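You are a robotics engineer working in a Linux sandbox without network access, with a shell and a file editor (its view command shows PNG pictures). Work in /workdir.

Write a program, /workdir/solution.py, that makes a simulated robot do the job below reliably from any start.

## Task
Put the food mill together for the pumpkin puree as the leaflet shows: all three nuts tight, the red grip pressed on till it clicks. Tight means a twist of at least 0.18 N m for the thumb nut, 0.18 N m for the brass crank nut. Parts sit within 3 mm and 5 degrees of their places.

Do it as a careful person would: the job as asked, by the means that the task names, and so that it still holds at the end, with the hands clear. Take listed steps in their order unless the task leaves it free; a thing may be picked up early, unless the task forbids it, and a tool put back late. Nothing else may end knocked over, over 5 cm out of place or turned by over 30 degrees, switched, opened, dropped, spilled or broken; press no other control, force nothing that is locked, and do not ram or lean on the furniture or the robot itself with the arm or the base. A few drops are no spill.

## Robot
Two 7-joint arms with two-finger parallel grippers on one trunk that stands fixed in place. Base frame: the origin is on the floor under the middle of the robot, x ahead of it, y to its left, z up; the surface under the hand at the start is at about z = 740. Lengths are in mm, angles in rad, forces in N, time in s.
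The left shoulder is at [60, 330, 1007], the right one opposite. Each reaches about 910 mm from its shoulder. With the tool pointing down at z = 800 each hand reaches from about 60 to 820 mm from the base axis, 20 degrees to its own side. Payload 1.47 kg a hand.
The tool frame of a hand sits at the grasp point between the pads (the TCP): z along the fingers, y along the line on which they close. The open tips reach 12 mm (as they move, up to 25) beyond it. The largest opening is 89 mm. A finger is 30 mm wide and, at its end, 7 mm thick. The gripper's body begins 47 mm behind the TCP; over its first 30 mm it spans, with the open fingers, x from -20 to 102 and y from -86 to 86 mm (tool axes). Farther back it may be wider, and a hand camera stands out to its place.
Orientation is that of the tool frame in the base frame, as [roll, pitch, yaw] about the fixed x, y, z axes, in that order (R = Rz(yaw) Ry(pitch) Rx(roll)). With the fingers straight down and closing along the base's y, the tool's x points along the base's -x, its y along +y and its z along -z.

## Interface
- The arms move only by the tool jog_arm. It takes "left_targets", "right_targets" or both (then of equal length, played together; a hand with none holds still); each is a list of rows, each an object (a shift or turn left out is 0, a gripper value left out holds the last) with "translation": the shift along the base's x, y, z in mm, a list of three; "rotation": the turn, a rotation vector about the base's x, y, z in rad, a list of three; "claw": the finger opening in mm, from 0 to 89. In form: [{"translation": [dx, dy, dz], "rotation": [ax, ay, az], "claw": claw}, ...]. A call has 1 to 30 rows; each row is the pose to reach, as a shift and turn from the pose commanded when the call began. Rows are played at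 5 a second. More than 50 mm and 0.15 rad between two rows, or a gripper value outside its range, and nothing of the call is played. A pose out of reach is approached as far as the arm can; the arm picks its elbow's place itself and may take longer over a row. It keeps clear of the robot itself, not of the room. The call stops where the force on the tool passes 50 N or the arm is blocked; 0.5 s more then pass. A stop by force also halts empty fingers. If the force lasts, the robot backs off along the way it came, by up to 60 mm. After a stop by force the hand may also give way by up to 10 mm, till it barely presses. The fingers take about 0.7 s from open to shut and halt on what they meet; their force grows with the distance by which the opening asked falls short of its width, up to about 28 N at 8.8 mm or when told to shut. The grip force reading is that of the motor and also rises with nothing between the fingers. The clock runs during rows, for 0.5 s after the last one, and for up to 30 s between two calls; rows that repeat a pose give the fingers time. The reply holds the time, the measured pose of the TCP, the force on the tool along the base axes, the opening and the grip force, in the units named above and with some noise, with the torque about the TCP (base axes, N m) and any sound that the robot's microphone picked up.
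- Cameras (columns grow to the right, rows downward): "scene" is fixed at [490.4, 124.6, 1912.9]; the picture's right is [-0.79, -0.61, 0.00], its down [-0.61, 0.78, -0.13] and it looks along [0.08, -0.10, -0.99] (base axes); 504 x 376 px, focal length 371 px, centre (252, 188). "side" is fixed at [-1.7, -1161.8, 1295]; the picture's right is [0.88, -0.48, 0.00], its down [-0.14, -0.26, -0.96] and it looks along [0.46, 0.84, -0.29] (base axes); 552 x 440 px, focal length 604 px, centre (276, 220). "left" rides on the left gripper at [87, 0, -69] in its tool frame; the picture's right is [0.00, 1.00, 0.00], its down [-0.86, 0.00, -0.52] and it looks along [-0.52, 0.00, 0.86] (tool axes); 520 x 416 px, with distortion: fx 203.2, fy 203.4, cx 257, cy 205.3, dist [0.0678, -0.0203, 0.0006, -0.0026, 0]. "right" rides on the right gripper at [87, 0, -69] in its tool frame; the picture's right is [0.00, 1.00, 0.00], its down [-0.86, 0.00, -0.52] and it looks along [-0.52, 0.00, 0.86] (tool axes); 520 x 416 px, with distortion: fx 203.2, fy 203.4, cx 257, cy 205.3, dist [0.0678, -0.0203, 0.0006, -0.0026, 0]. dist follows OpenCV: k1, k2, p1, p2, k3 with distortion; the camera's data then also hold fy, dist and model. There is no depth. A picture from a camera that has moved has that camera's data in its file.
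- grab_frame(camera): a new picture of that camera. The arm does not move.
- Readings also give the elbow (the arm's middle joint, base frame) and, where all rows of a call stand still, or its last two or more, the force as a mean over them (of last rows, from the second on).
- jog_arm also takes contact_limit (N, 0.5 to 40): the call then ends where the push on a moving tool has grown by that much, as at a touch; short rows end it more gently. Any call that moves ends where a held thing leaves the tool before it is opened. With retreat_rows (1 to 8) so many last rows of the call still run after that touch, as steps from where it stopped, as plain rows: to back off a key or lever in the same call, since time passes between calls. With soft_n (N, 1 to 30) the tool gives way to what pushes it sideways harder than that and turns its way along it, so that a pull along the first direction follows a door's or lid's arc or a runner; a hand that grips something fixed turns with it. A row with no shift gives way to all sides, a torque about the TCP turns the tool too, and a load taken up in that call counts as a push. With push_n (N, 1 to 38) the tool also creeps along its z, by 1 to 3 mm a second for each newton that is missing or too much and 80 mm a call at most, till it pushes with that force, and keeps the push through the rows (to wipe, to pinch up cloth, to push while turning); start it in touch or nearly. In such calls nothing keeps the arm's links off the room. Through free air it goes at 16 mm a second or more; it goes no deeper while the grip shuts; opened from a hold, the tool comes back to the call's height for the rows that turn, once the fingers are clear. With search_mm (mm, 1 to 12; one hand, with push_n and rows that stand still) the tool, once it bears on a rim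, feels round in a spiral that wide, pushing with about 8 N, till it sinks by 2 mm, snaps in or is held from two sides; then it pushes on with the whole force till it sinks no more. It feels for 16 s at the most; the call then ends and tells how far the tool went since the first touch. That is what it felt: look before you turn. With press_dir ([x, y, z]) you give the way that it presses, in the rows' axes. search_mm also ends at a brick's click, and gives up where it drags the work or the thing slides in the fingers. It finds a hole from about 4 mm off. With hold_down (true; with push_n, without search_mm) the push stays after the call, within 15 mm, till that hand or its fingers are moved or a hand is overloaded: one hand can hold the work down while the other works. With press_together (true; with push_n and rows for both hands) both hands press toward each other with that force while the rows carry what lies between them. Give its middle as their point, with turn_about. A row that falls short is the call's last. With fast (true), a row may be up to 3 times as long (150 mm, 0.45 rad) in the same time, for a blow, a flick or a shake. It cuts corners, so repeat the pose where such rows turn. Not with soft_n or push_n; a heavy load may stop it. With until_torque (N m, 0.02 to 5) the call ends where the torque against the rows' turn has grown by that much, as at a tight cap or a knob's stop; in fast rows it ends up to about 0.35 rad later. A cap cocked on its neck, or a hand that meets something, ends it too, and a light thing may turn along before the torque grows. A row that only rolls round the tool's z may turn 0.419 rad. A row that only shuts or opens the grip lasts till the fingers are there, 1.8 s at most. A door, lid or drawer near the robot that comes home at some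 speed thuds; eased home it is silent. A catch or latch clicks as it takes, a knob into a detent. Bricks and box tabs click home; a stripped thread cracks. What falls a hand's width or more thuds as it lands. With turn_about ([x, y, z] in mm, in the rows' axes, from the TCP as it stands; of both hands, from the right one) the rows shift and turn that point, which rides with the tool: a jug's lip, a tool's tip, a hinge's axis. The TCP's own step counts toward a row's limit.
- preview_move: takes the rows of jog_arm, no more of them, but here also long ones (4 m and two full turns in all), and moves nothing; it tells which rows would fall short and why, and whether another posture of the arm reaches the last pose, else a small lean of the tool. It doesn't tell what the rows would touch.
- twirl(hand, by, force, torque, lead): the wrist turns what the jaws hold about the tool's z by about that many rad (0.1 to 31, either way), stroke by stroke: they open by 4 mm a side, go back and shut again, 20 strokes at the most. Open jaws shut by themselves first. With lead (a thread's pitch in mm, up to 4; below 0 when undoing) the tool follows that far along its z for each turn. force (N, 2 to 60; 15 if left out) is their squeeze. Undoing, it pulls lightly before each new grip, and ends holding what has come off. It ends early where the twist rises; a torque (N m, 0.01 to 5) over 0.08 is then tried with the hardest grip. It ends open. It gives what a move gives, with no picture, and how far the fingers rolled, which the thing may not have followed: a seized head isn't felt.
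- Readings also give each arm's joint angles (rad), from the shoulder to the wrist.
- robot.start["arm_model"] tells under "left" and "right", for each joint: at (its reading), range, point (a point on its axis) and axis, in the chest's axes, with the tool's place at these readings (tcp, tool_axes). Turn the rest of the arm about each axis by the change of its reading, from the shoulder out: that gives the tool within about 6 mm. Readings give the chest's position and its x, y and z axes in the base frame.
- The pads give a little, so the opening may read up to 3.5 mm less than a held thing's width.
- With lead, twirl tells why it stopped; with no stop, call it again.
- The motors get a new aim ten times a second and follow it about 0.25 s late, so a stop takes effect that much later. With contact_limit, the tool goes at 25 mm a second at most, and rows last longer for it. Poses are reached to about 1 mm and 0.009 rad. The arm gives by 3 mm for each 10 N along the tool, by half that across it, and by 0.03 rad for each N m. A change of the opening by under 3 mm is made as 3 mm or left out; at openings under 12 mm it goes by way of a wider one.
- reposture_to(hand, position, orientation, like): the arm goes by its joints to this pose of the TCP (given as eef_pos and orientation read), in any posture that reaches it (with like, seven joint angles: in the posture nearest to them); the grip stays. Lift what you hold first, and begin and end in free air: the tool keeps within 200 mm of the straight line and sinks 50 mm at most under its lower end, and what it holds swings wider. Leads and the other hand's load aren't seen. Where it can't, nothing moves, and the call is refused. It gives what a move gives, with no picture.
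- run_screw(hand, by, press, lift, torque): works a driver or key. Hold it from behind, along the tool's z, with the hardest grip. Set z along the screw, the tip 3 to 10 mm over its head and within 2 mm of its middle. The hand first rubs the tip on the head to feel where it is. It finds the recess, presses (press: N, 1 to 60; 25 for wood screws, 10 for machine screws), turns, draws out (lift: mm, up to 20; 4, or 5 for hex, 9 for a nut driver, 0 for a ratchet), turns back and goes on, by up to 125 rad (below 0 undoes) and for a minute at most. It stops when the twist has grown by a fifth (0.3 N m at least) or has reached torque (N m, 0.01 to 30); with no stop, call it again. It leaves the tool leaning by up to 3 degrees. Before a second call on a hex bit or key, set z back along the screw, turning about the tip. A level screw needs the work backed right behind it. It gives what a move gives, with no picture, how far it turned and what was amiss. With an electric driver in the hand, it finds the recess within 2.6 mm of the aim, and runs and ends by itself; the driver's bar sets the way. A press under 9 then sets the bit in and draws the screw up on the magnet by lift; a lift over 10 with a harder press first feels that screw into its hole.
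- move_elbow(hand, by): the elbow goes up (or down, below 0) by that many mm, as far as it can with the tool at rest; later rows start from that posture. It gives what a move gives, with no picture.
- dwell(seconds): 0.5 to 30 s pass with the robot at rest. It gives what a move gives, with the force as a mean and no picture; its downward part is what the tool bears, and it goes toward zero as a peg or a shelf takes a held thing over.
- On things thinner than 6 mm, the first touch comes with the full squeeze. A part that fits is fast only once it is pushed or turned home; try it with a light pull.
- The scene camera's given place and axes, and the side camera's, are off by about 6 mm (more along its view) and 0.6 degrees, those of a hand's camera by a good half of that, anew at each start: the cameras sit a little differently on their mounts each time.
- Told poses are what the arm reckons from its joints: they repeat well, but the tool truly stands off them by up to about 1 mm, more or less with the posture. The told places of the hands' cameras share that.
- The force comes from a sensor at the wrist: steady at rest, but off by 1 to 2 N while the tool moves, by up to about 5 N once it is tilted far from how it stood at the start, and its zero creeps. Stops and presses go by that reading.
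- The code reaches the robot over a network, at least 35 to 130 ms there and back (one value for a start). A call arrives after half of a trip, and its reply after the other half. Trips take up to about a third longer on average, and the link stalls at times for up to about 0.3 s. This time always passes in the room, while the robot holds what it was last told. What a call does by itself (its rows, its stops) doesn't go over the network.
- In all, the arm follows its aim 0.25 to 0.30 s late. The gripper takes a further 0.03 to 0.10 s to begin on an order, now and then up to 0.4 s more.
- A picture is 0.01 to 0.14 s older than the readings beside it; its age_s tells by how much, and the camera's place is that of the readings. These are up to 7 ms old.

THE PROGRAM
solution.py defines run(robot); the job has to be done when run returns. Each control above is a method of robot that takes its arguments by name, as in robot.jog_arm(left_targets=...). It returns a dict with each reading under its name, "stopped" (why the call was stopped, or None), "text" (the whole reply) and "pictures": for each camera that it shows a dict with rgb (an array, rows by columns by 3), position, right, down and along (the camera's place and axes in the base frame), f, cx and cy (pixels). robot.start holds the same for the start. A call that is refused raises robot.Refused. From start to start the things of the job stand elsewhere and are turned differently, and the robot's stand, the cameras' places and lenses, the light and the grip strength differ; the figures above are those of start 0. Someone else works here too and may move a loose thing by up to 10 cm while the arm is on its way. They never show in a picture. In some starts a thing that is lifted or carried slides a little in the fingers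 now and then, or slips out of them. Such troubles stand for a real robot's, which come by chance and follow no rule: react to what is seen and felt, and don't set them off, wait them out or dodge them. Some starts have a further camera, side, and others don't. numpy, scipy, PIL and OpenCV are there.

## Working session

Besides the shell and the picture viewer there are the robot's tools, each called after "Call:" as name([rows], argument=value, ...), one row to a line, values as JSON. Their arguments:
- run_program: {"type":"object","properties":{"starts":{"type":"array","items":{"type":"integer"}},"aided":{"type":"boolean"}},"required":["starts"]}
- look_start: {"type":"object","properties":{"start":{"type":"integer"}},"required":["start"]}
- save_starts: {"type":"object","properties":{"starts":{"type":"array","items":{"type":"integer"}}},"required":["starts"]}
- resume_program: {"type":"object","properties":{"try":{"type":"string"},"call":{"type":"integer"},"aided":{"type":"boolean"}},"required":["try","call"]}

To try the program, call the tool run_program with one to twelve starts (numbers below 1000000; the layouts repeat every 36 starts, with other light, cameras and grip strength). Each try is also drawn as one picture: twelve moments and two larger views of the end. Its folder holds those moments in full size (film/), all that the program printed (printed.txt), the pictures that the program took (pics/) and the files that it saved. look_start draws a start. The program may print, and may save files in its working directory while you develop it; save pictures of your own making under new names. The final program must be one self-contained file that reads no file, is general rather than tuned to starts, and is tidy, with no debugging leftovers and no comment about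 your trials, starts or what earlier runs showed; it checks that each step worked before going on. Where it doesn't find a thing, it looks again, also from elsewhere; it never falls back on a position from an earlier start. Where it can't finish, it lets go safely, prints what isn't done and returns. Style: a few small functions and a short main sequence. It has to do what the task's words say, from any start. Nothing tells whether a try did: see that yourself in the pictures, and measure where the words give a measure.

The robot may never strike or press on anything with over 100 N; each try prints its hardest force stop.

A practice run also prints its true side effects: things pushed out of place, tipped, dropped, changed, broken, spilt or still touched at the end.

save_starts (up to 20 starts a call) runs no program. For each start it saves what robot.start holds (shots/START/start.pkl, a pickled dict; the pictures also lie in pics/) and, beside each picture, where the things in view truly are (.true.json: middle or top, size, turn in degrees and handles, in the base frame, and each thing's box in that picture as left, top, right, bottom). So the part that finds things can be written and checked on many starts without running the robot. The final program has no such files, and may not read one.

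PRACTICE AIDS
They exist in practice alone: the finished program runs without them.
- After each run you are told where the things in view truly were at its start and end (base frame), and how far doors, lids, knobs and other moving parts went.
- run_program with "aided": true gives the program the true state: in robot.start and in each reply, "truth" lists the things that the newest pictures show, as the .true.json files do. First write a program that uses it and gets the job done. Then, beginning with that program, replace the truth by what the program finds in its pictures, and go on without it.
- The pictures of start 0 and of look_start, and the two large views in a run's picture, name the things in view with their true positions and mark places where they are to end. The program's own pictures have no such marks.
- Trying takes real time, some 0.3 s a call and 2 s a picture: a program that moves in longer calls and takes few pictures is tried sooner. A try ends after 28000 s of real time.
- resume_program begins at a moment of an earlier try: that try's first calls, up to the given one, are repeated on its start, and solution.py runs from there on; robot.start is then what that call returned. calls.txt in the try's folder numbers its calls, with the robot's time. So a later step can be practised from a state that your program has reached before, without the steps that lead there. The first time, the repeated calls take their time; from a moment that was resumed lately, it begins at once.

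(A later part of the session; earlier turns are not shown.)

```bash
cd /workdir; wc -l src/*.py; cat build.sh; cat src/10_geometry.py src/20_shapes.py
```

```text
   86 src/10_geometry.py
  200 src/20_shapes.py
  192 src/30_vision.py
  156 src/35_search.py
  232 src/40_arm.py
  173 src/50_plan.py
  189 src/60_look.py
  261 src/70_steps.py
   54 src/80_run.py
  195 src/90_debug.py
 1738 total
#!/bin/bash
cd /workdir
join() { first=1; for f in "$@"; do [ $first = 1 ] || printf '\n\n'; first=0; sed -e :a -e '/^\n*$/{$d;N;ba' -e '}' $f; done; }
if [ "$1" = clean ]; then join src/[1-8]*.py > solution.py; else join src/[1-9]*.py > solution.py; fi
python3 -m py_compile solution.py && wc -l solution.py; python3 -m pyflakes solution.py 2>/dev/null
"""Assembles the food mill with both arms, guided by the hand cameras and the wrist forces.

Lengths are in mm and angles in rad. A pose is a 4 x 4 matrix. A part's origin lies at its
bottom, with z along its bore; the bowl's x runs along its studs, away from its handle.
"""
import re
from contextlib import suppress
from dataclasses import dataclass
from functools import lru_cache
from itertools import product

import cv2
import numpy as np
from numpy import arctan2, cos, hypot, pi, radians, sin
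from numpy.linalg import inv, norm
from scipy.optimize import least_squares
from scipy.spatial.transform import Rotation

TABLE = 740.0
UP = np.array([0.0, 0.0, 1.0])
DOWN = np.diag([1.0, -1.0, -1.0, 1.0])


class Failed(Exception):
    """A step could not be done."""


# ---------------------------------------------------------------- geometry

def shift(x=0.0, y=0.0, z=0.0):
    pose = np.eye(4)
    pose[:3, 3] = x, y, z
    return pose


def turn(x=0.0, y=0.0, z=0.0):
    pose = np.eye(4)
    pose[:3, :3] = cv2.Rodrigues(np.array([x, y, z], float))[0]
    return pose


def about(point, motion):
    """The motion, or each of a stack, made about this point instead of the origin."""
    return shift(*point) @ motion @ shift(*-np.array(point))


def rotation_vector(pose):
    return Rotation.from_matrix(pose[:3, :3]).as_rotvec()


def apply(pose, points):
    """Moves points by a pose, or by each of a stack of poses."""
    origin = pose[:3, 3] if pose.ndim == 2 else pose[:, None, :3, 3]
    return np.asarray(points) @ pose[..., :3, :3].swapaxes(-1, -2) + origin


def unit(vectors):
    return vectors / (norm(vectors, axis=-1, keepdims=True) + 1e-9)


def heading(vector):
    return arctan2(vector[..., 1], vector[..., 0])


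def wrap(angle):
    return (angle + pi) % (2 * pi) - pi


def around(count):
    return np.arange(count) * 2 * pi / count


def spread(low, high, step):
    return np.linspace(low, high, 2 + int(abs(high - low) / step))


def tilt(pose):
    return np.arccos(np.clip(pose[..., 2, 2], -1, 1))


def twist(pose):
    """The heading of its x once it is set upright by the shortest way."""
    x, z = pose[..., :3, 0], pose[..., :3, 2]
    return heading(x - z * x[..., 2:] / (1 + z[..., 2:] + 1e-9))


# ---------------------------------------------------------------- shapes

def line(*corners):
    """Points along a polyline, each with its direction: rows of six numbers."""
    rows = []
    for a, b in zip(np.array(corners, float), np.array(corners[1:], float)):
        count = int(np.clip(norm(b - a) / 2.5, 1, 12 + norm(b - a) / 12))
        steps = (np.arange(count)[:, None] + 0.5) / count
        rows.append(np.hstack([a + steps * (b - a), np.tile(unit(b - a), (count, 1))]))
    return np.vstack(rows)


def moved(pose, edges):
    return np.hstack([apply(pose, edges[:, :3]), edges[:, 3:] @ pose[:3, :3].T])


class Round:
    """A body of revolution about z (or a hole of that form), with sharp edges at the given rims."""

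    def __init__(self, z, r, at=np.eye(4), hole=False, rims=(0, -1)):
        self.z, self.r = np.array(z, float), np.broadcast_to(r, len(z))
        self.at, self.back, self.hole = at, inv(at), hole
        self.rims = np.zeros((0, 6))
        for z, r in zip(self.z[list(rims)], self.r[list(rims)]):
            a = around(int(12 * np.sqrt(r / 2.5)))
            self.rims = np.r_[self.rims, np.c_[r * cos(a), r * sin(a), z + 0 * a, -sin(a), cos(a), 0 * a]]

    def edges(self, eye):
        rows, eye = [self.rims], apply(self.back, eye)
        for i in range(0 if self.hole else len(self.z) - 1):
            z, r = self.z[i:i + 2], self.r[i:i + 2]
            graze = (r[0] + (r[1] - r[0]) / (z[1] - z[0]) * (eye[2] - z[0])) / (hypot(*eye[:2]) + 1e-9)
            if abs(graze) < 1:
                sides = heading(eye) + np.arccos(graze) * np.array([-1, 1])
                rows += [line(*np.c_[r * cos(a), r * sin(a), z]) for a in sides]
        return moved(self.at, np.vstack(rows))

    def skin(self, step):
        rings = [(z, np.interp(z, self.z, self.r)) for z in spread(self.z[0], self.z[-1], step)]
        rings += [(self.z[-1], r) for r in np.arange(0, self.r[-1], step) if self.r[-1] < 70]
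        return apply(self.at, [(r * cos(a), r * sin(a), z) for z, r in rings for a in spread(0, 2 * pi, step / (r + 2))])

    def contains(self, points, margin):
        x, y, z = apply(self.back, points).T
        return ((z > self.z[0] - margin) & (z < self.z[-1] + margin)
                & (x * x + y * y < (np.interp(z, self.z, self.r) + margin) ** 2))


class Block:
    """A box (or a hole of that form)."""

    def __init__(self, x, y, z, at=np.eye(4), hole=False):
        self.low, self.high = np.sort([x, y, z]).T
        self.at, self.back, self.hole = at, inv(at), hole
        self.corners = apply(at, list(product(x, y, z)))
        self.rims = np.vstack([line(self.corners[i], self.corners[i + step])
                               for step in (1, 2, 4) for i in range(8) if not i & step])

    def edges(self, eye):
        return self.rims

    def skin(self, step):
        points = np.array(list(product(*(spread(*ends, step) for ends in zip(self.low, self.high)))))
        return apply(self.at, points[((points == self.low) | (points == self.high)).any(1)])

    def contains(self, points, margin):
        points = apply(self.back, points)
        x, y, z = np.moveaxis(np.maximum(self.low - points, points - self.high), -1, 0)
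        return np.maximum(np.maximum(x, y), z) < margin


class Wire:
    """The edge of a thin sheet."""
    hole = False

    def __init__(self, *corners):
        self.rims = line(*corners)

    def edges(self, eye):
        return self.rims

    def skin(self, step):
        return self.rims[:, :3]

    def contains(self, points, margin):
        return np.zeros(len(points), bool)


def bore(z, r, x=0):
    return Round(z, r, shift(x), hole=True)


@dataclass(eq=False)
class Thing:
    name: str
    shape: list
    middle: tuple           # a point on its axis, about where its bulk is
    paint: str = None       # a colour that tells it from the rest
    yaws: tuple = (0,)      # the turns about its z that are told apart in a search
    tips: tuple = (0,)      # how far from upright it may come to rest, in degrees
    pose: np.ndarray = None
    mounted: bool = False
    done: bool = False      # mounted, and fastened if it has to be

    def __post_init__(self):
        self.points = np.vstack([piece.skin(4) for piece in self.shape if not piece.hole])
        self.radius = norm(self.points - self.middle, axis=1).max()
        self.box = Block(*np.c_[self.points.min(0), self.points.max(0)])

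    @property
    def place(self):
        return apply(self.pose, self.middle)

    def hides(self, points, eye):
        """Which points it hides from eye, all in its own frame."""
        start = np.maximum(norm(points - self.middle, axis=1) - self.radius, 0)
        steps = start[:, None] + np.r_[0.8, 1.3, 2, 3, 4.5, np.arange(6, min(2 * self.radius, 240), 3)]
        rays = points[:, None] + unit(eye - points)[:, None] * steps[..., None]
        hit = self.box.contains(rays, 0)
        rays, inside = rays[hit], np.zeros(hit.sum(), bool)
        for piece in self.shape:
            inside = inside & ~piece.contains(rays, 0.2) if piece.hole else inside | piece.contains(rays, -0.2)
        hit[hit] = inside
        return hit.any(1)

    def outline(self, pose, eye):
        """The edges that show from eye when it is at pose, in its own frame."""
        eye = apply(inv(pose), eye)
        edges = np.vstack([piece.edges(eye) for piece in self.shape])
        return edges[~self.hides(edges[:, :3], eye)]


class Mill(Thing):
    """The bowl. Parts in it go with it and hide some of its edges; the bar adds its own."""

    def outline(self, pose, eye):
        edges = super().outline(pose, eye)
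        if BAR.mounted:
            at = inv(self.pose) @ BAR.pose
            edges = np.vstack([edges, moved(at, BAR.outline(pose @ at, eye))])
        for part in PARTS:
            if part.mounted:
                back = inv(part.pose) @ self.pose
                edges = edges[~part.hides(apply(back, edges[:, :3]), apply(back @ inv(pose), eye))]
        return edges


def nut(name, paint):
    return Thing(name, [Round((0, 5), 6, rims=(0,)), Round((5, 15), 12.6), bore((0, 15), 2.8)],
                 (0, 0, 9), paint, tips=(0, 45, 90))


HANDLE = turn(z=radians(145)) @ shift(z=99) @ turn(y=pi / 2)
BLADE = [(55 * cos(a), 55 * sin(a), 1.6 + 7.2 * a) for a in np.linspace(0, radians(206), 40)]
STUD, PIN = 106, 66
BOWL = Mill('bowl', [
    Round((29, 109.2), (65, 95.8), rims=(1,)), bore((33, 109.2), (62, 91.5)),
    Round((28, 33), 52.5, hole=True, rims=(1,)),
    Round((92, 115), 3.5, HANDLE, rims=()), Round((115, 200), 10.5, HANDLE),
    *[Block((91 * s, 118.7 * s), (-15, 15), (110, 113)) for s in (-1, 1)],
    *[Round((113, 131.5), 2.5, shift(STUD * s), rims=(1,)) for s in (-1, 1)],
    *[Round((0, 9), 6, turn(z=a) @ shift(96), rims=(1,)) for a in around(3) - pi / 2],
    *[Round((0, 50), 3.5, turn(z=a) @ shift(97, 0, 7) @ turn(y=-0.5), rims=()) for a in around(3) - pi / 2],
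], (0, 0, 80), yaws=around(72))
DISC = Thing('sieve disc', [Round((0, 3.3), 60.5, rims=()), Round((3.3, 21), 9, rims=()),
                            Wire(*[(55.2 * cos(a), 55.2 * sin(a), 3.4) for a in spread(0, 2 * pi, 0.08)])], (0, 0, 5), 'dotted')
PADDLE = Thing('paddle', [
    Round((0, 29.7), 13.3, rims=(1,)), Round((29.7, 87.5), 5.8), Block((-3.7, 3.7), (-3.7, 3.7), (87.5, 97.8)),
    Round((97.8, 108), 3, rims=(1,)), Wire(BLADE[0] * np.array([0.25, 0.25, 1]), *BLADE, BLADE[-1] * np.array([0.25, 0.25, 1])),
], (0, 0, 25), yaws=around(12), tips=(0, 15))
SLEEVE = Thing('sleeve', [Round((0, 47), 11), bore((0, 47), 6.2)], (0, 0, 23.5), 'white', tips=(0, 90))
BAR = Thing('cross bar', [Block((-119, 119), (-14, 14), (0, 6)), bore((0, 6), 6.3),
                          bore((0, 6), 3.5, -STUD), bore((0, 6), 3.5, STUD)], (0, 0, 3), yaws=around(72) / 2)
CRANK = Thing('crank', [Block((-12.5, 78.5), (-12, 12), (0, 10)), Round((10, 25), 4, shift(PIN)),
                        Block((-3.85, 3.85), (-3.85, 3.85), (0, 10), hole=True)], (33, 0, 5), 'black', around(48))
GRIP = Thing('red grip', [Round((0, 14, 33, 42), (8.8, 10.7, 13.8, 10.5)), bore((0, 20), 4)], (0, 0, 24), 'red', tips=(0, 82))
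THUMB_NUTS = nut('first thumb nut', 'black'), nut('second thumb nut', 'black')
BRASS_NUT = nut('brass nut', 'brass')
LEAFLETS = [Thing('leaflet', [Block((0, 3), (-210, 210), (0, 306), turn(y=radians(30)))], (0, 0, 0),
                  yaws=radians(np.arange(-12, 13, 1.5))) for _ in range(2)]
PARTS = DISC, PADDLE, BAR, CRANK, GRIP, BRASS_NUT, *THUMB_NUTS, SLEEVE
THINGS = BOWL, *LEAFLETS, *PARTS


def fingertip(gap):
    """How far the fingers reach beyond the tool's origin."""
    return 55 * cos(np.arcsin((gap - 18.4) / 110)) - 30.2


@lru_cache
def hand_shape(gap):
    """Boxes round the two fingers, then round their links, the body, the camera and the wrist."""
    tip, half = fingertip(gap), gap / 2
    return [*[Block((-15, 15), (s * half, s * (half + 8)), (tip - 25, tip)) for s in (-1, 1)],
            *[Block((-15, 15), (s * half, s * (half + 16)), (tip - 60, tip - 25)) for s in (-1, 1)],
            *[Block((-18, 18), (s * half, s * (half + 40)), (tip - 90, tip - 55)) for s in (-1, 1)],
            Block((-20, 20), (-55, 55), (-77, -47)), Block((20, 104), (-18, 18), (-140, -47)),
            Block((-40, 40), (-55, 55), (-150, -77)), Block((-60, 45), (-42, 42), (-290, -100))]
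```

```bash
cd /workdir; cat src/30_vision.py src/35_search.py
```

```text
# ---------------------------------------------------------------- pictures

class View:
    """A picture from a hand camera."""

    def __init__(self, picture, arm):
        self.lens, self.arm, self.tool = picture, arm, arm.pose
        self.told = shift(*picture['position'])
        self.told[:3, :3] = Rotation.from_matrix(np.c_[picture['right'], picture['down'], picture['along']]).as_matrix()
        self.image = cv2.GaussianBlur(picture['rgb'].astype(np.float32), (0, 0), 0.7)
        self.clear = np.zeros(self.image.shape[:2], np.uint8)
        self.clear[3:int(0.82 * len(self.clear)), 3:-3] = 1
        for block in hand_shape(arm.gap)[:6]:
            corners = self.project(apply(self.tool, block.corners)).astype(np.int32)
            cv2.fillConvexPoly(self.clear, cv2.convexHull(corners), 0)
        self.clear = cv2.erode(self.clear, np.ones((5, 5)))
        self.paints = paints(self.image, self.clear)
        self.dots = cv2.GaussianBlur(np.dstack([20 * self.paints['dotted']] * 3), (0, 0), 1)

    @property
    def camera(self):
        return self.told @ self.arm.camera_error

    @property
    def eye(self):
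        return self.camera[:3, 3]

    def project(self, points):
        x, y, z = np.moveaxis(apply(inv(self.camera), points), -1, 0)
        x, y = x / np.maximum(z, 1), y / np.maximum(z, 1)
        k1, k2, p1, p2 = self.lens.get('dist', (0, 0, 0, 0))[:4]
        r = np.minimum(x * x + y * y, 3)
        radial = 1 + k1 * r + k2 * r * r
        u = x * radial + 2 * p1 * x * y + p2 * (r + 2 * x * x)
        v = y * radial + 2 * p2 * x * y + p1 * (r + 2 * y * y)
        return np.stack([u * self.lens['f'] + self.lens['cx'],
                         v * self.lens.get('fy', self.lens['f']) + self.lens['cy']], -1)

    def blank(self, mask, thing):
        """Clears the pixels of mask that the thing covers."""
        for piece in thing.shape:
            points = apply(thing.pose, piece.edges(apply(inv(thing.pose), self.eye))[:, :3])
            points = points[unit(points - self.eye) @ self.camera[:3, 2] > 0.4]
            if len(points):
                cv2.fillConvexPoly(mask, cv2.convexHull(self.project(points).round().astype(np.int32)), 0)

    def sees(self, points, others):
        """Which points lie in the picture, behind neither the fingers nor other things."""
        seen = sample(self.clear, self.project(points)[None], cv2.INTER_NEAREST)[0] > 0
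        for thing in others:
            toward = thing.place - self.eye
            near = seen & (norm(np.cross(unit(points - self.eye), toward), axis=1) < thing.radius)
            if near.any():
                back = inv(thing.pose)
                seen[near] = ~thing.hides(apply(back, points[near]), apply(back, self.eye))
        return seen


def sample(image, pixels, method=cv2.INTER_LINEAR):
    return cv2.remap(image, pixels.astype(np.float32), None, method)


def ramp(value, low, high):
    return np.clip((value - low) / (high - low), 0, 1)


def dotted(image, clear):
    """Where small dark spots lie close together."""
    light = cv2.GaussianBlur(np.log(image.mean(2) + 15), (0, 0), 0.8)
    xx, xy, yy = (cv2.Sobel(light, -1, *order) for order in ((2, 0), (1, 1), (0, 2)))
    spots = ramp((xx + yy) / 2 - hypot((xx - yy) / 2, xy), 0.07, 0.12) * clear
    return cv2.morphologyEx(spots, cv2.MORPH_CLOSE, cv2.getStructuringElement(cv2.MORPH_ELLIPSE, (19, 19)))


def paints(image, clear):
    """How black, white, red, brass and dotted each pixel looks, from 0 to 1."""
    white = np.median(image[clear > 0], axis=0)
    r, g, b = np.moveaxis(image * white.mean() / white + 4, -1, 0)
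    light = np.maximum(r, g)
    ground = cv2.morphologyEx(cv2.medianBlur(light, 5), cv2.MORPH_CLOSE, np.ones((45, 45)))
    shade = cv2.morphologyEx(cv2.medianBlur(np.minimum(light, 255).astype(np.uint8), 15), cv2.MORPH_OPEN, np.ones((35, 35)))
    grey = ramp(r / b, 1.7, 1.3)
    return {'black': ramp(light / ground, 0.65, 0.45) * grey,
            'white': ramp(light / np.maximum(shade, 1.08 * white.mean()), 1.1, 1.3) * grey,
            'red': ramp(r / g, 1.7, 2.3),
            'brass': ramp(g / b, 1.9, 2.6),
            'dotted': dotted(image, clear)}


def edge_field(image, faint):
    """The edges as complex numbers: at twice the angle of their run, and of size a half where they are so faint."""
    level = cv2.blur(image.mean(2), (5, 5)) + 15
    square = ((np.gradient(image, axis=0) + 1j * np.gradient(image, axis=1)) ** 2).sum(2) / level ** 2
    return -square / (abs(square) + faint ** 2)


def edge_offsets(view, thing, edges, reach):
    """For each model edge point: its pixel, its normal, and the offset and quality of the edge seen there."""
    pixels = view.project(edges[:, :3])
    along = unit(view.project(edges[:, :3] + 0.1 * edges[:, 3:]) - pixels)
    normal = along[:, ::-1] * (-1, 1)
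    steps = np.arange(-reach - 1, reach + 1.1, 0.5)
    across = pixels[:, None] + normal[:, None] * steps[:, None]
    image = view.dots if thing.paint == 'dotted' else view.image
    left, mid, right = (sample(image, across + side * along[:, None], cv2.INTER_CUBIC) for side in (-1, 0, 1))
    profile = (left + mid + right) / 3
    level = profile.mean((1, 2))[:, None] + 15
    slope = norm(profile[:, 2:] - profile[:, :-2], axis=2) / level
    skew = norm(right - left, axis=2)[:, 1:-1] / 2 / level
    quality = np.clip((slope ** 2 - 2 * skew ** 2) / (slope ** 2 + 0.06 ** 2), 0, 1)[:, 1:-1]
    peaks = (slope[:, 1:-1] >= slope[:, :-2]) & (slope[:, 1:-1] > slope[:, 2:])
    merit = peaks * quality * slope[:, 1:-1] ** 0.3 * np.exp(-(steps[2:-2] / reach) ** 2)
    rows, best = np.arange(len(edges)), merit.argmax(1)
    a, b, c = (slope[rows, best + k] for k in range(3))
    offset = steps[best + 2] + 0.25 * np.clip((a - c) / np.minimum(a - 2 * b + c, -1e-6), -1, 1)
    return pixels, normal, offset, (peaks * quality)[rows, best]


def shown_edges(thing, pose, view, others):
    edges = thing.outline(pose, view.eye)
    return edges[view.sees(apply(pose, edges[:, :3]), others)]


def match(thing, pose, views, others=()):
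    """The share of the thing's edges, at this pose, that the views bear out; and how many points that rests on."""
    found = [np.zeros(0)]
    for view in views:
        edges = shown_edges(thing, pose, view, others)
        if len(edges):
            _, _, offset, quality = edge_offsets(view, thing, moved(pose, edges), 2)
            found.append(quality * np.exp(-(offset / 1.1) ** 2))
    found = np.concatenate(found)
    return found.sum() / (len(found) + 10), len(found)


def fit(thing, pose, views, others=(), slack=(20, 20, 20, 1, 1, 1), axes=np.eye(3),
        reaches=(5, 4, 3, 2, 2, 1.5), calibrate=None):
    """Moves a pose till the thing's edges lie on those in the views.

    slack is how far it may shift along and turn about the axes. The camera of the arm
    named by calibrate is corrected along with it.
    """
    stiffness = np.diag(1 / np.r_[slack, [4, 4, 4, 0.01, 0.01, 0.01] if calibrate else []] ** 2)
    total = np.zeros(len(stiffness))
    for step, reach in enumerate(reaches):
        if step % 2 == 0:
            shown = [shown_edges(thing, pose, view, others) for view in views]
        middle = apply(pose, thing.middle)
        matrix, pull = stiffness.copy(), -stiffness @ total
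        for view, edges in zip(views, shown):
            if len(edges) == 0:
                continue
            edges = moved(pose, edges)
            points = edges[:, :3]
            pixels, normal, offset, quality = edge_offsets(view, thing, edges, reach)
            weight = quality * np.maximum(1 - (offset / reach) ** 2, 0) ** 2
            slope = ((view.project(points + 0.01 * np.eye(3)[:, None]) - pixels) * normal).sum(2).T * 100
            columns = [slope @ axes, np.cross(points - middle, slope) @ axes]
            if calibrate:
                own = -view.camera[:3, :3] * (view.arm is calibrate)
                columns += [slope @ own, np.cross(points - view.eye, slope) @ own]
            jacobian = np.hstack(columns)
            matrix += jacobian.T @ (jacobian * weight[:, None])
            pull += jacobian.T @ (weight * offset)
        change = np.linalg.solve(matrix, pull)
        total += change
        pose = shift(*axes @ change[:3]) @ about(middle, turn(*axes @ change[3:6])) @ pose
        if calibrate:
            calibrate.camera_error = calibrate.camera_error @ shift(*change[6:9]) @ turn(*change[9:])
    return pose




def best_fit(thing, starts, views, others, slack):
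    """The best match that a fit from any of these poses comes to, and its pose."""
    poses = [fit(thing, start, views, others, slack) for start in starts]
    return max(((match(thing, pose, views, others)[0], pose) for pose in poses), key=lambda found: found[0])


def likeliest(thing, pose, views, others, changes, count):
    """Of the poses that these changes make of pose, so many whose edges run best along those in the views."""
    total = np.zeros(len(changes))
    for view in views:
        edges = moved(pose, shown_edges(thing, pose, view, others))
        if len(edges):
            edges = edges[::len(edges) // 150 + 1]
            run = unit(view.project(edges[:, :3] + 0.1 * edges[:, 3:]) - view.project(edges[:, :3])) @ (1j, 1)
            field = edge_field(view.image, 0.04) * view.clear
            field = cv2.GaussianBlur(np.dstack([field.real, field.imag]).astype(np.float32), (0, 0), 1)
            total += (sample(field, view.project(apply(changes, edges[:, :3]))) @ (1, -1j) @ run ** 2).real
    return changes[total.argsort()[::-1][:count]] @ pose
# ---------------------------------------------------------------- finding things

CELL, LAYER = 3.0, 6.0
TABLE_AREA = (230, -540), (980, 640)
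LEAFLET_AREA = (680, -800), (960, 300)


class Sweep:
    """The views laid onto level planes, where they agree on the edges that lie at that height."""

    def __init__(self, views, area, others=()):
        self.views, self.layers = views, {}
        self.x, self.y = np.meshgrid(*(np.arange(low, high, CELL) for low, high in zip(*area)), indexing='ij')
        self.clear = [view.clear.copy() for view in views]
        for (view, clear), thing in product(zip(views, self.clear), others):
            view.blank(clear, thing)

    def layer(self, index):
        """Maps of the edges in each of eight directions (in percent), and of the paints, so many layers over the table."""
        if index not in self.layers:
            points = np.dstack([self.x, self.y, 0 * self.x + TABLE + index * LAYER])
            edges, paint, total = 0, {}, 0.15
            for view, clear in zip(self.views, self.clear):
                pixels = view.project(points).astype(np.float32)
                weight = sample(clear, pixels, cv2.INTER_NEAREST) * (300 / norm(points - view.eye, axis=2)) ** 3
                edges = edges + weight * edge_field(sample(view.image, pixels), 0.12)
                paint = {k: paint.get(k, 0) + weight * sample(v, pixels) for k, v in view.paints.items()}
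                total = total + weight
            edges = [np.pad((100 * edges / total * np.exp(-1j * a)).real.round().astype(np.int8), 80) for a in around(8)]
            self.layers[index] = edges, {k: np.float32(v / total) for k, v in paint.items()}
        return self.layers[index]

    def response(self, thing, pose):
        """How well the thing, at this pose about the origin, fits when moved over each cell."""
        edges = moved(pose, thing.outline(pose, (TABLE + 350) * UP))
        edges = edges[(abs(edges[:, 5]) < 0.9) & (edges[:, 2] < TABLE + 135)]
        edges = edges[::len(edges) // 100 + 1]
        rows, columns = self.x.shape
        total = np.zeros_like(self.x, np.int16)
        for x, y, z, dx, dy, _ in edges:
            i, j = 80 + round(x / CELL), 80 + round(y / CELL)
            maps = self.layer(round((z - TABLE) / LAYER))[0]
            total += maps[round(arctan2(dy, dx) * 8 / pi) % 8][i:i + rows, j:j + columns]
        total = total / np.float32(100 * len(edges))
        if thing.paint:
            paint = self.layer(round((np.percentile(edges[:, 2], 70) - TABLE) / LAYER))[1][thing.paint]
            if thing.paint == 'dotted':
                return cv2.blur(paint, (33, 33))
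            total = (total + 0.3) * np.minimum(2 * cv2.blur(paint, (5, 5)), 1)
        return total

    def clutter(self, points, floor):
        """For each set of points, how strongly the edges of things that rise over the floor show under it."""
        first = int((floor - TABLE) / LAYER + 1.4)
        strength = np.max([self.layer(first + k)[0] for k in range(3)], (0, 1)) / 100
        cells = (points[..., :2] - (self.x[0, 0], self.y[0, 0])) / CELL + 80.5
        i, j = np.moveaxis(np.clip(cells, 0, np.array(strength.shape) - 1).astype(int), -1, 0)
        return np.sqrt((strength[i, j] ** 4).mean(-1))

    def guesses(self, thing, tip, count, others, wrong):
        """The likeliest poses of the thing at this tip, at different places that other things leave free."""
        rises = (0, 7, 14) if thing in PARTS else (0,)
        poses = [shift(z=rise) @ rest(thing, attitude) for attitude in attitudes(thing, [tip]) for rise in rises]
        best, which = np.zeros_like(self.x), np.zeros(self.x.shape, int)
        for index, pose in enumerate(poses):
            response = self.response(thing, pose)
            which[response > best] = index
            best = np.maximum(best, response)
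        for x, y, _ in wrong:
            best[hypot(self.x - x, self.y - y) < 25] = 0
        while count and best.max() > 0.05:
            cell = np.unravel_index(best.argmax(), best.shape)
            best[hypot(self.x - self.x[cell], self.y - self.y[cell]) < 15] = 0
            pose = shift(self.x[cell], self.y[cell]) @ poses[which[cell]]
            if not taken(thing, pose, others):
                count -= 1
                yield pose


def taken(thing, pose, others):
    """Whether the thing at this pose would be where one of the others is."""
    middle = apply(pose, thing.middle)
    return any(norm(middle - other.place) < 300 if thing in LEAFLETS and other in LEAFLETS
               else any(piece.contains(apply(inv(other.pose), [middle]), 8)[0] for piece in other.shape)
               for other in others)


def on_table(thing, pose):
    """The pose, raised as far as it takes to keep the thing out of the table."""
    return shift(z=max(TABLE - apply(pose, thing.points)[:, 2].min(), 0)) @ pose


def rest(thing, attitude):
    """The thing in this attitude on the table, with its middle over the origin."""
    return on_table(thing, attitude @ shift(*-np.array(thing.middle)))


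def attitudes(thing, tips):
    for tip, yaw in product(radians(tips), thing.yaws):
        for toward in around(int(max(1, np.sqrt(abs(sin(tip))) * (6 + thing.radius / 4 + 4 * abs(sin(tip)))))):
            yield turn(z=toward) @ turn(y=tip) @ turn(z=yaw - toward)


def best_views(thing, pose, views, others, count=4):
    """The views that show most of the thing, from nearest."""
    points = apply(pose, thing.points[::len(thing.points) // 40 + 1])
    worth = [view.sees(points, others).mean() ** 2 / norm(view.eye - points.mean(0)) for view in views]
    return [views[i] for i in np.argsort(worth)[::-1][:count] if worth[i] > 0.3 * max(worth)]


def paint_contrast(thing, pose, view):
    """How much more of the thing's paint shows within its outline than just round it."""
    area = np.zeros_like(view.clear)
    cv2.fillConvexPoly(area, cv2.convexHull(view.project(apply(pose, thing.points)).round().astype(np.int32)), 1)
    ring = cv2.dilate(area, np.ones((11, 11))) - cv2.dilate(area, np.ones((5, 5)))
    within, outside = (cv2.mean(view.paints[thing.paint], mask * view.clear)[0] for mask in (area, ring))
    return within - 1.6 * outside


def score(thing, pose, views, others):
    """From 0 to 1, how sure the views make it that the thing lies at this pose."""
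    lowest = apply(pose, thing.points)[:, 2].min() - TABLE
    if not views or not -9 < lowest < 25 or taken(thing, pose, others):
        return 0
    share = match(thing, pose, views, others)[0]
    if thing.paint:
        contrast = np.mean([paint_contrast(thing, pose, view) for view in views])
        share *= np.clip(contrast / {'white': 0.12, 'brass': 0.25}.get(thing.paint, 0.5), 0, 1)
    if thing is CRANK:      # the bright top of its pin tells one end from the other
        top = apply(pose, [(PIN, 0, 25)])
        share *= 1 - 0.3 * np.mean([sample(view.paints['black'], view.project(top)[None]) for view in views])
    return share


def lookalikes(thing, pose):
    """Other poses at the same place that are easily taken for this one."""
    if thing is CRANK:
        return [pose @ about(thing.middle, turn(z=yaw) @ turn(y=dip)) for yaw, dip in product((0, pi), (-0.25, 0, 0.25))]
    return [shift(*apply(pose, thing.middle)) @ attitude @ shift(*-np.array(thing.middle))
            for attitude in attitudes(thing, thing.tips) if thing.radius < 30]


def find(thing, sweep, others, count=6, slack=(20, 20, 6, 0.4, 0.4, 0.4), wrong=()):
    """The best score that any pose of the thing gets in the sweep's views, and that pose."""
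    def refine(pose):
        views = best_views(thing, pose, sweep.views, others)
        pose = fit(thing, pose, views, others, slack)
        return score(thing, pose, views, others), pose

    guesses = [pose for tip in thing.tips for pose in sweep.guesses(thing, tip, count, others, wrong)]
    best = max(map(refine, guesses), key=lambda found: found[0], default=(0, None))
    if best[0] > 0.1:
        best = max([best, *map(refine, lookalikes(thing, best[1]))], key=lambda found: found[0])
    return best
```

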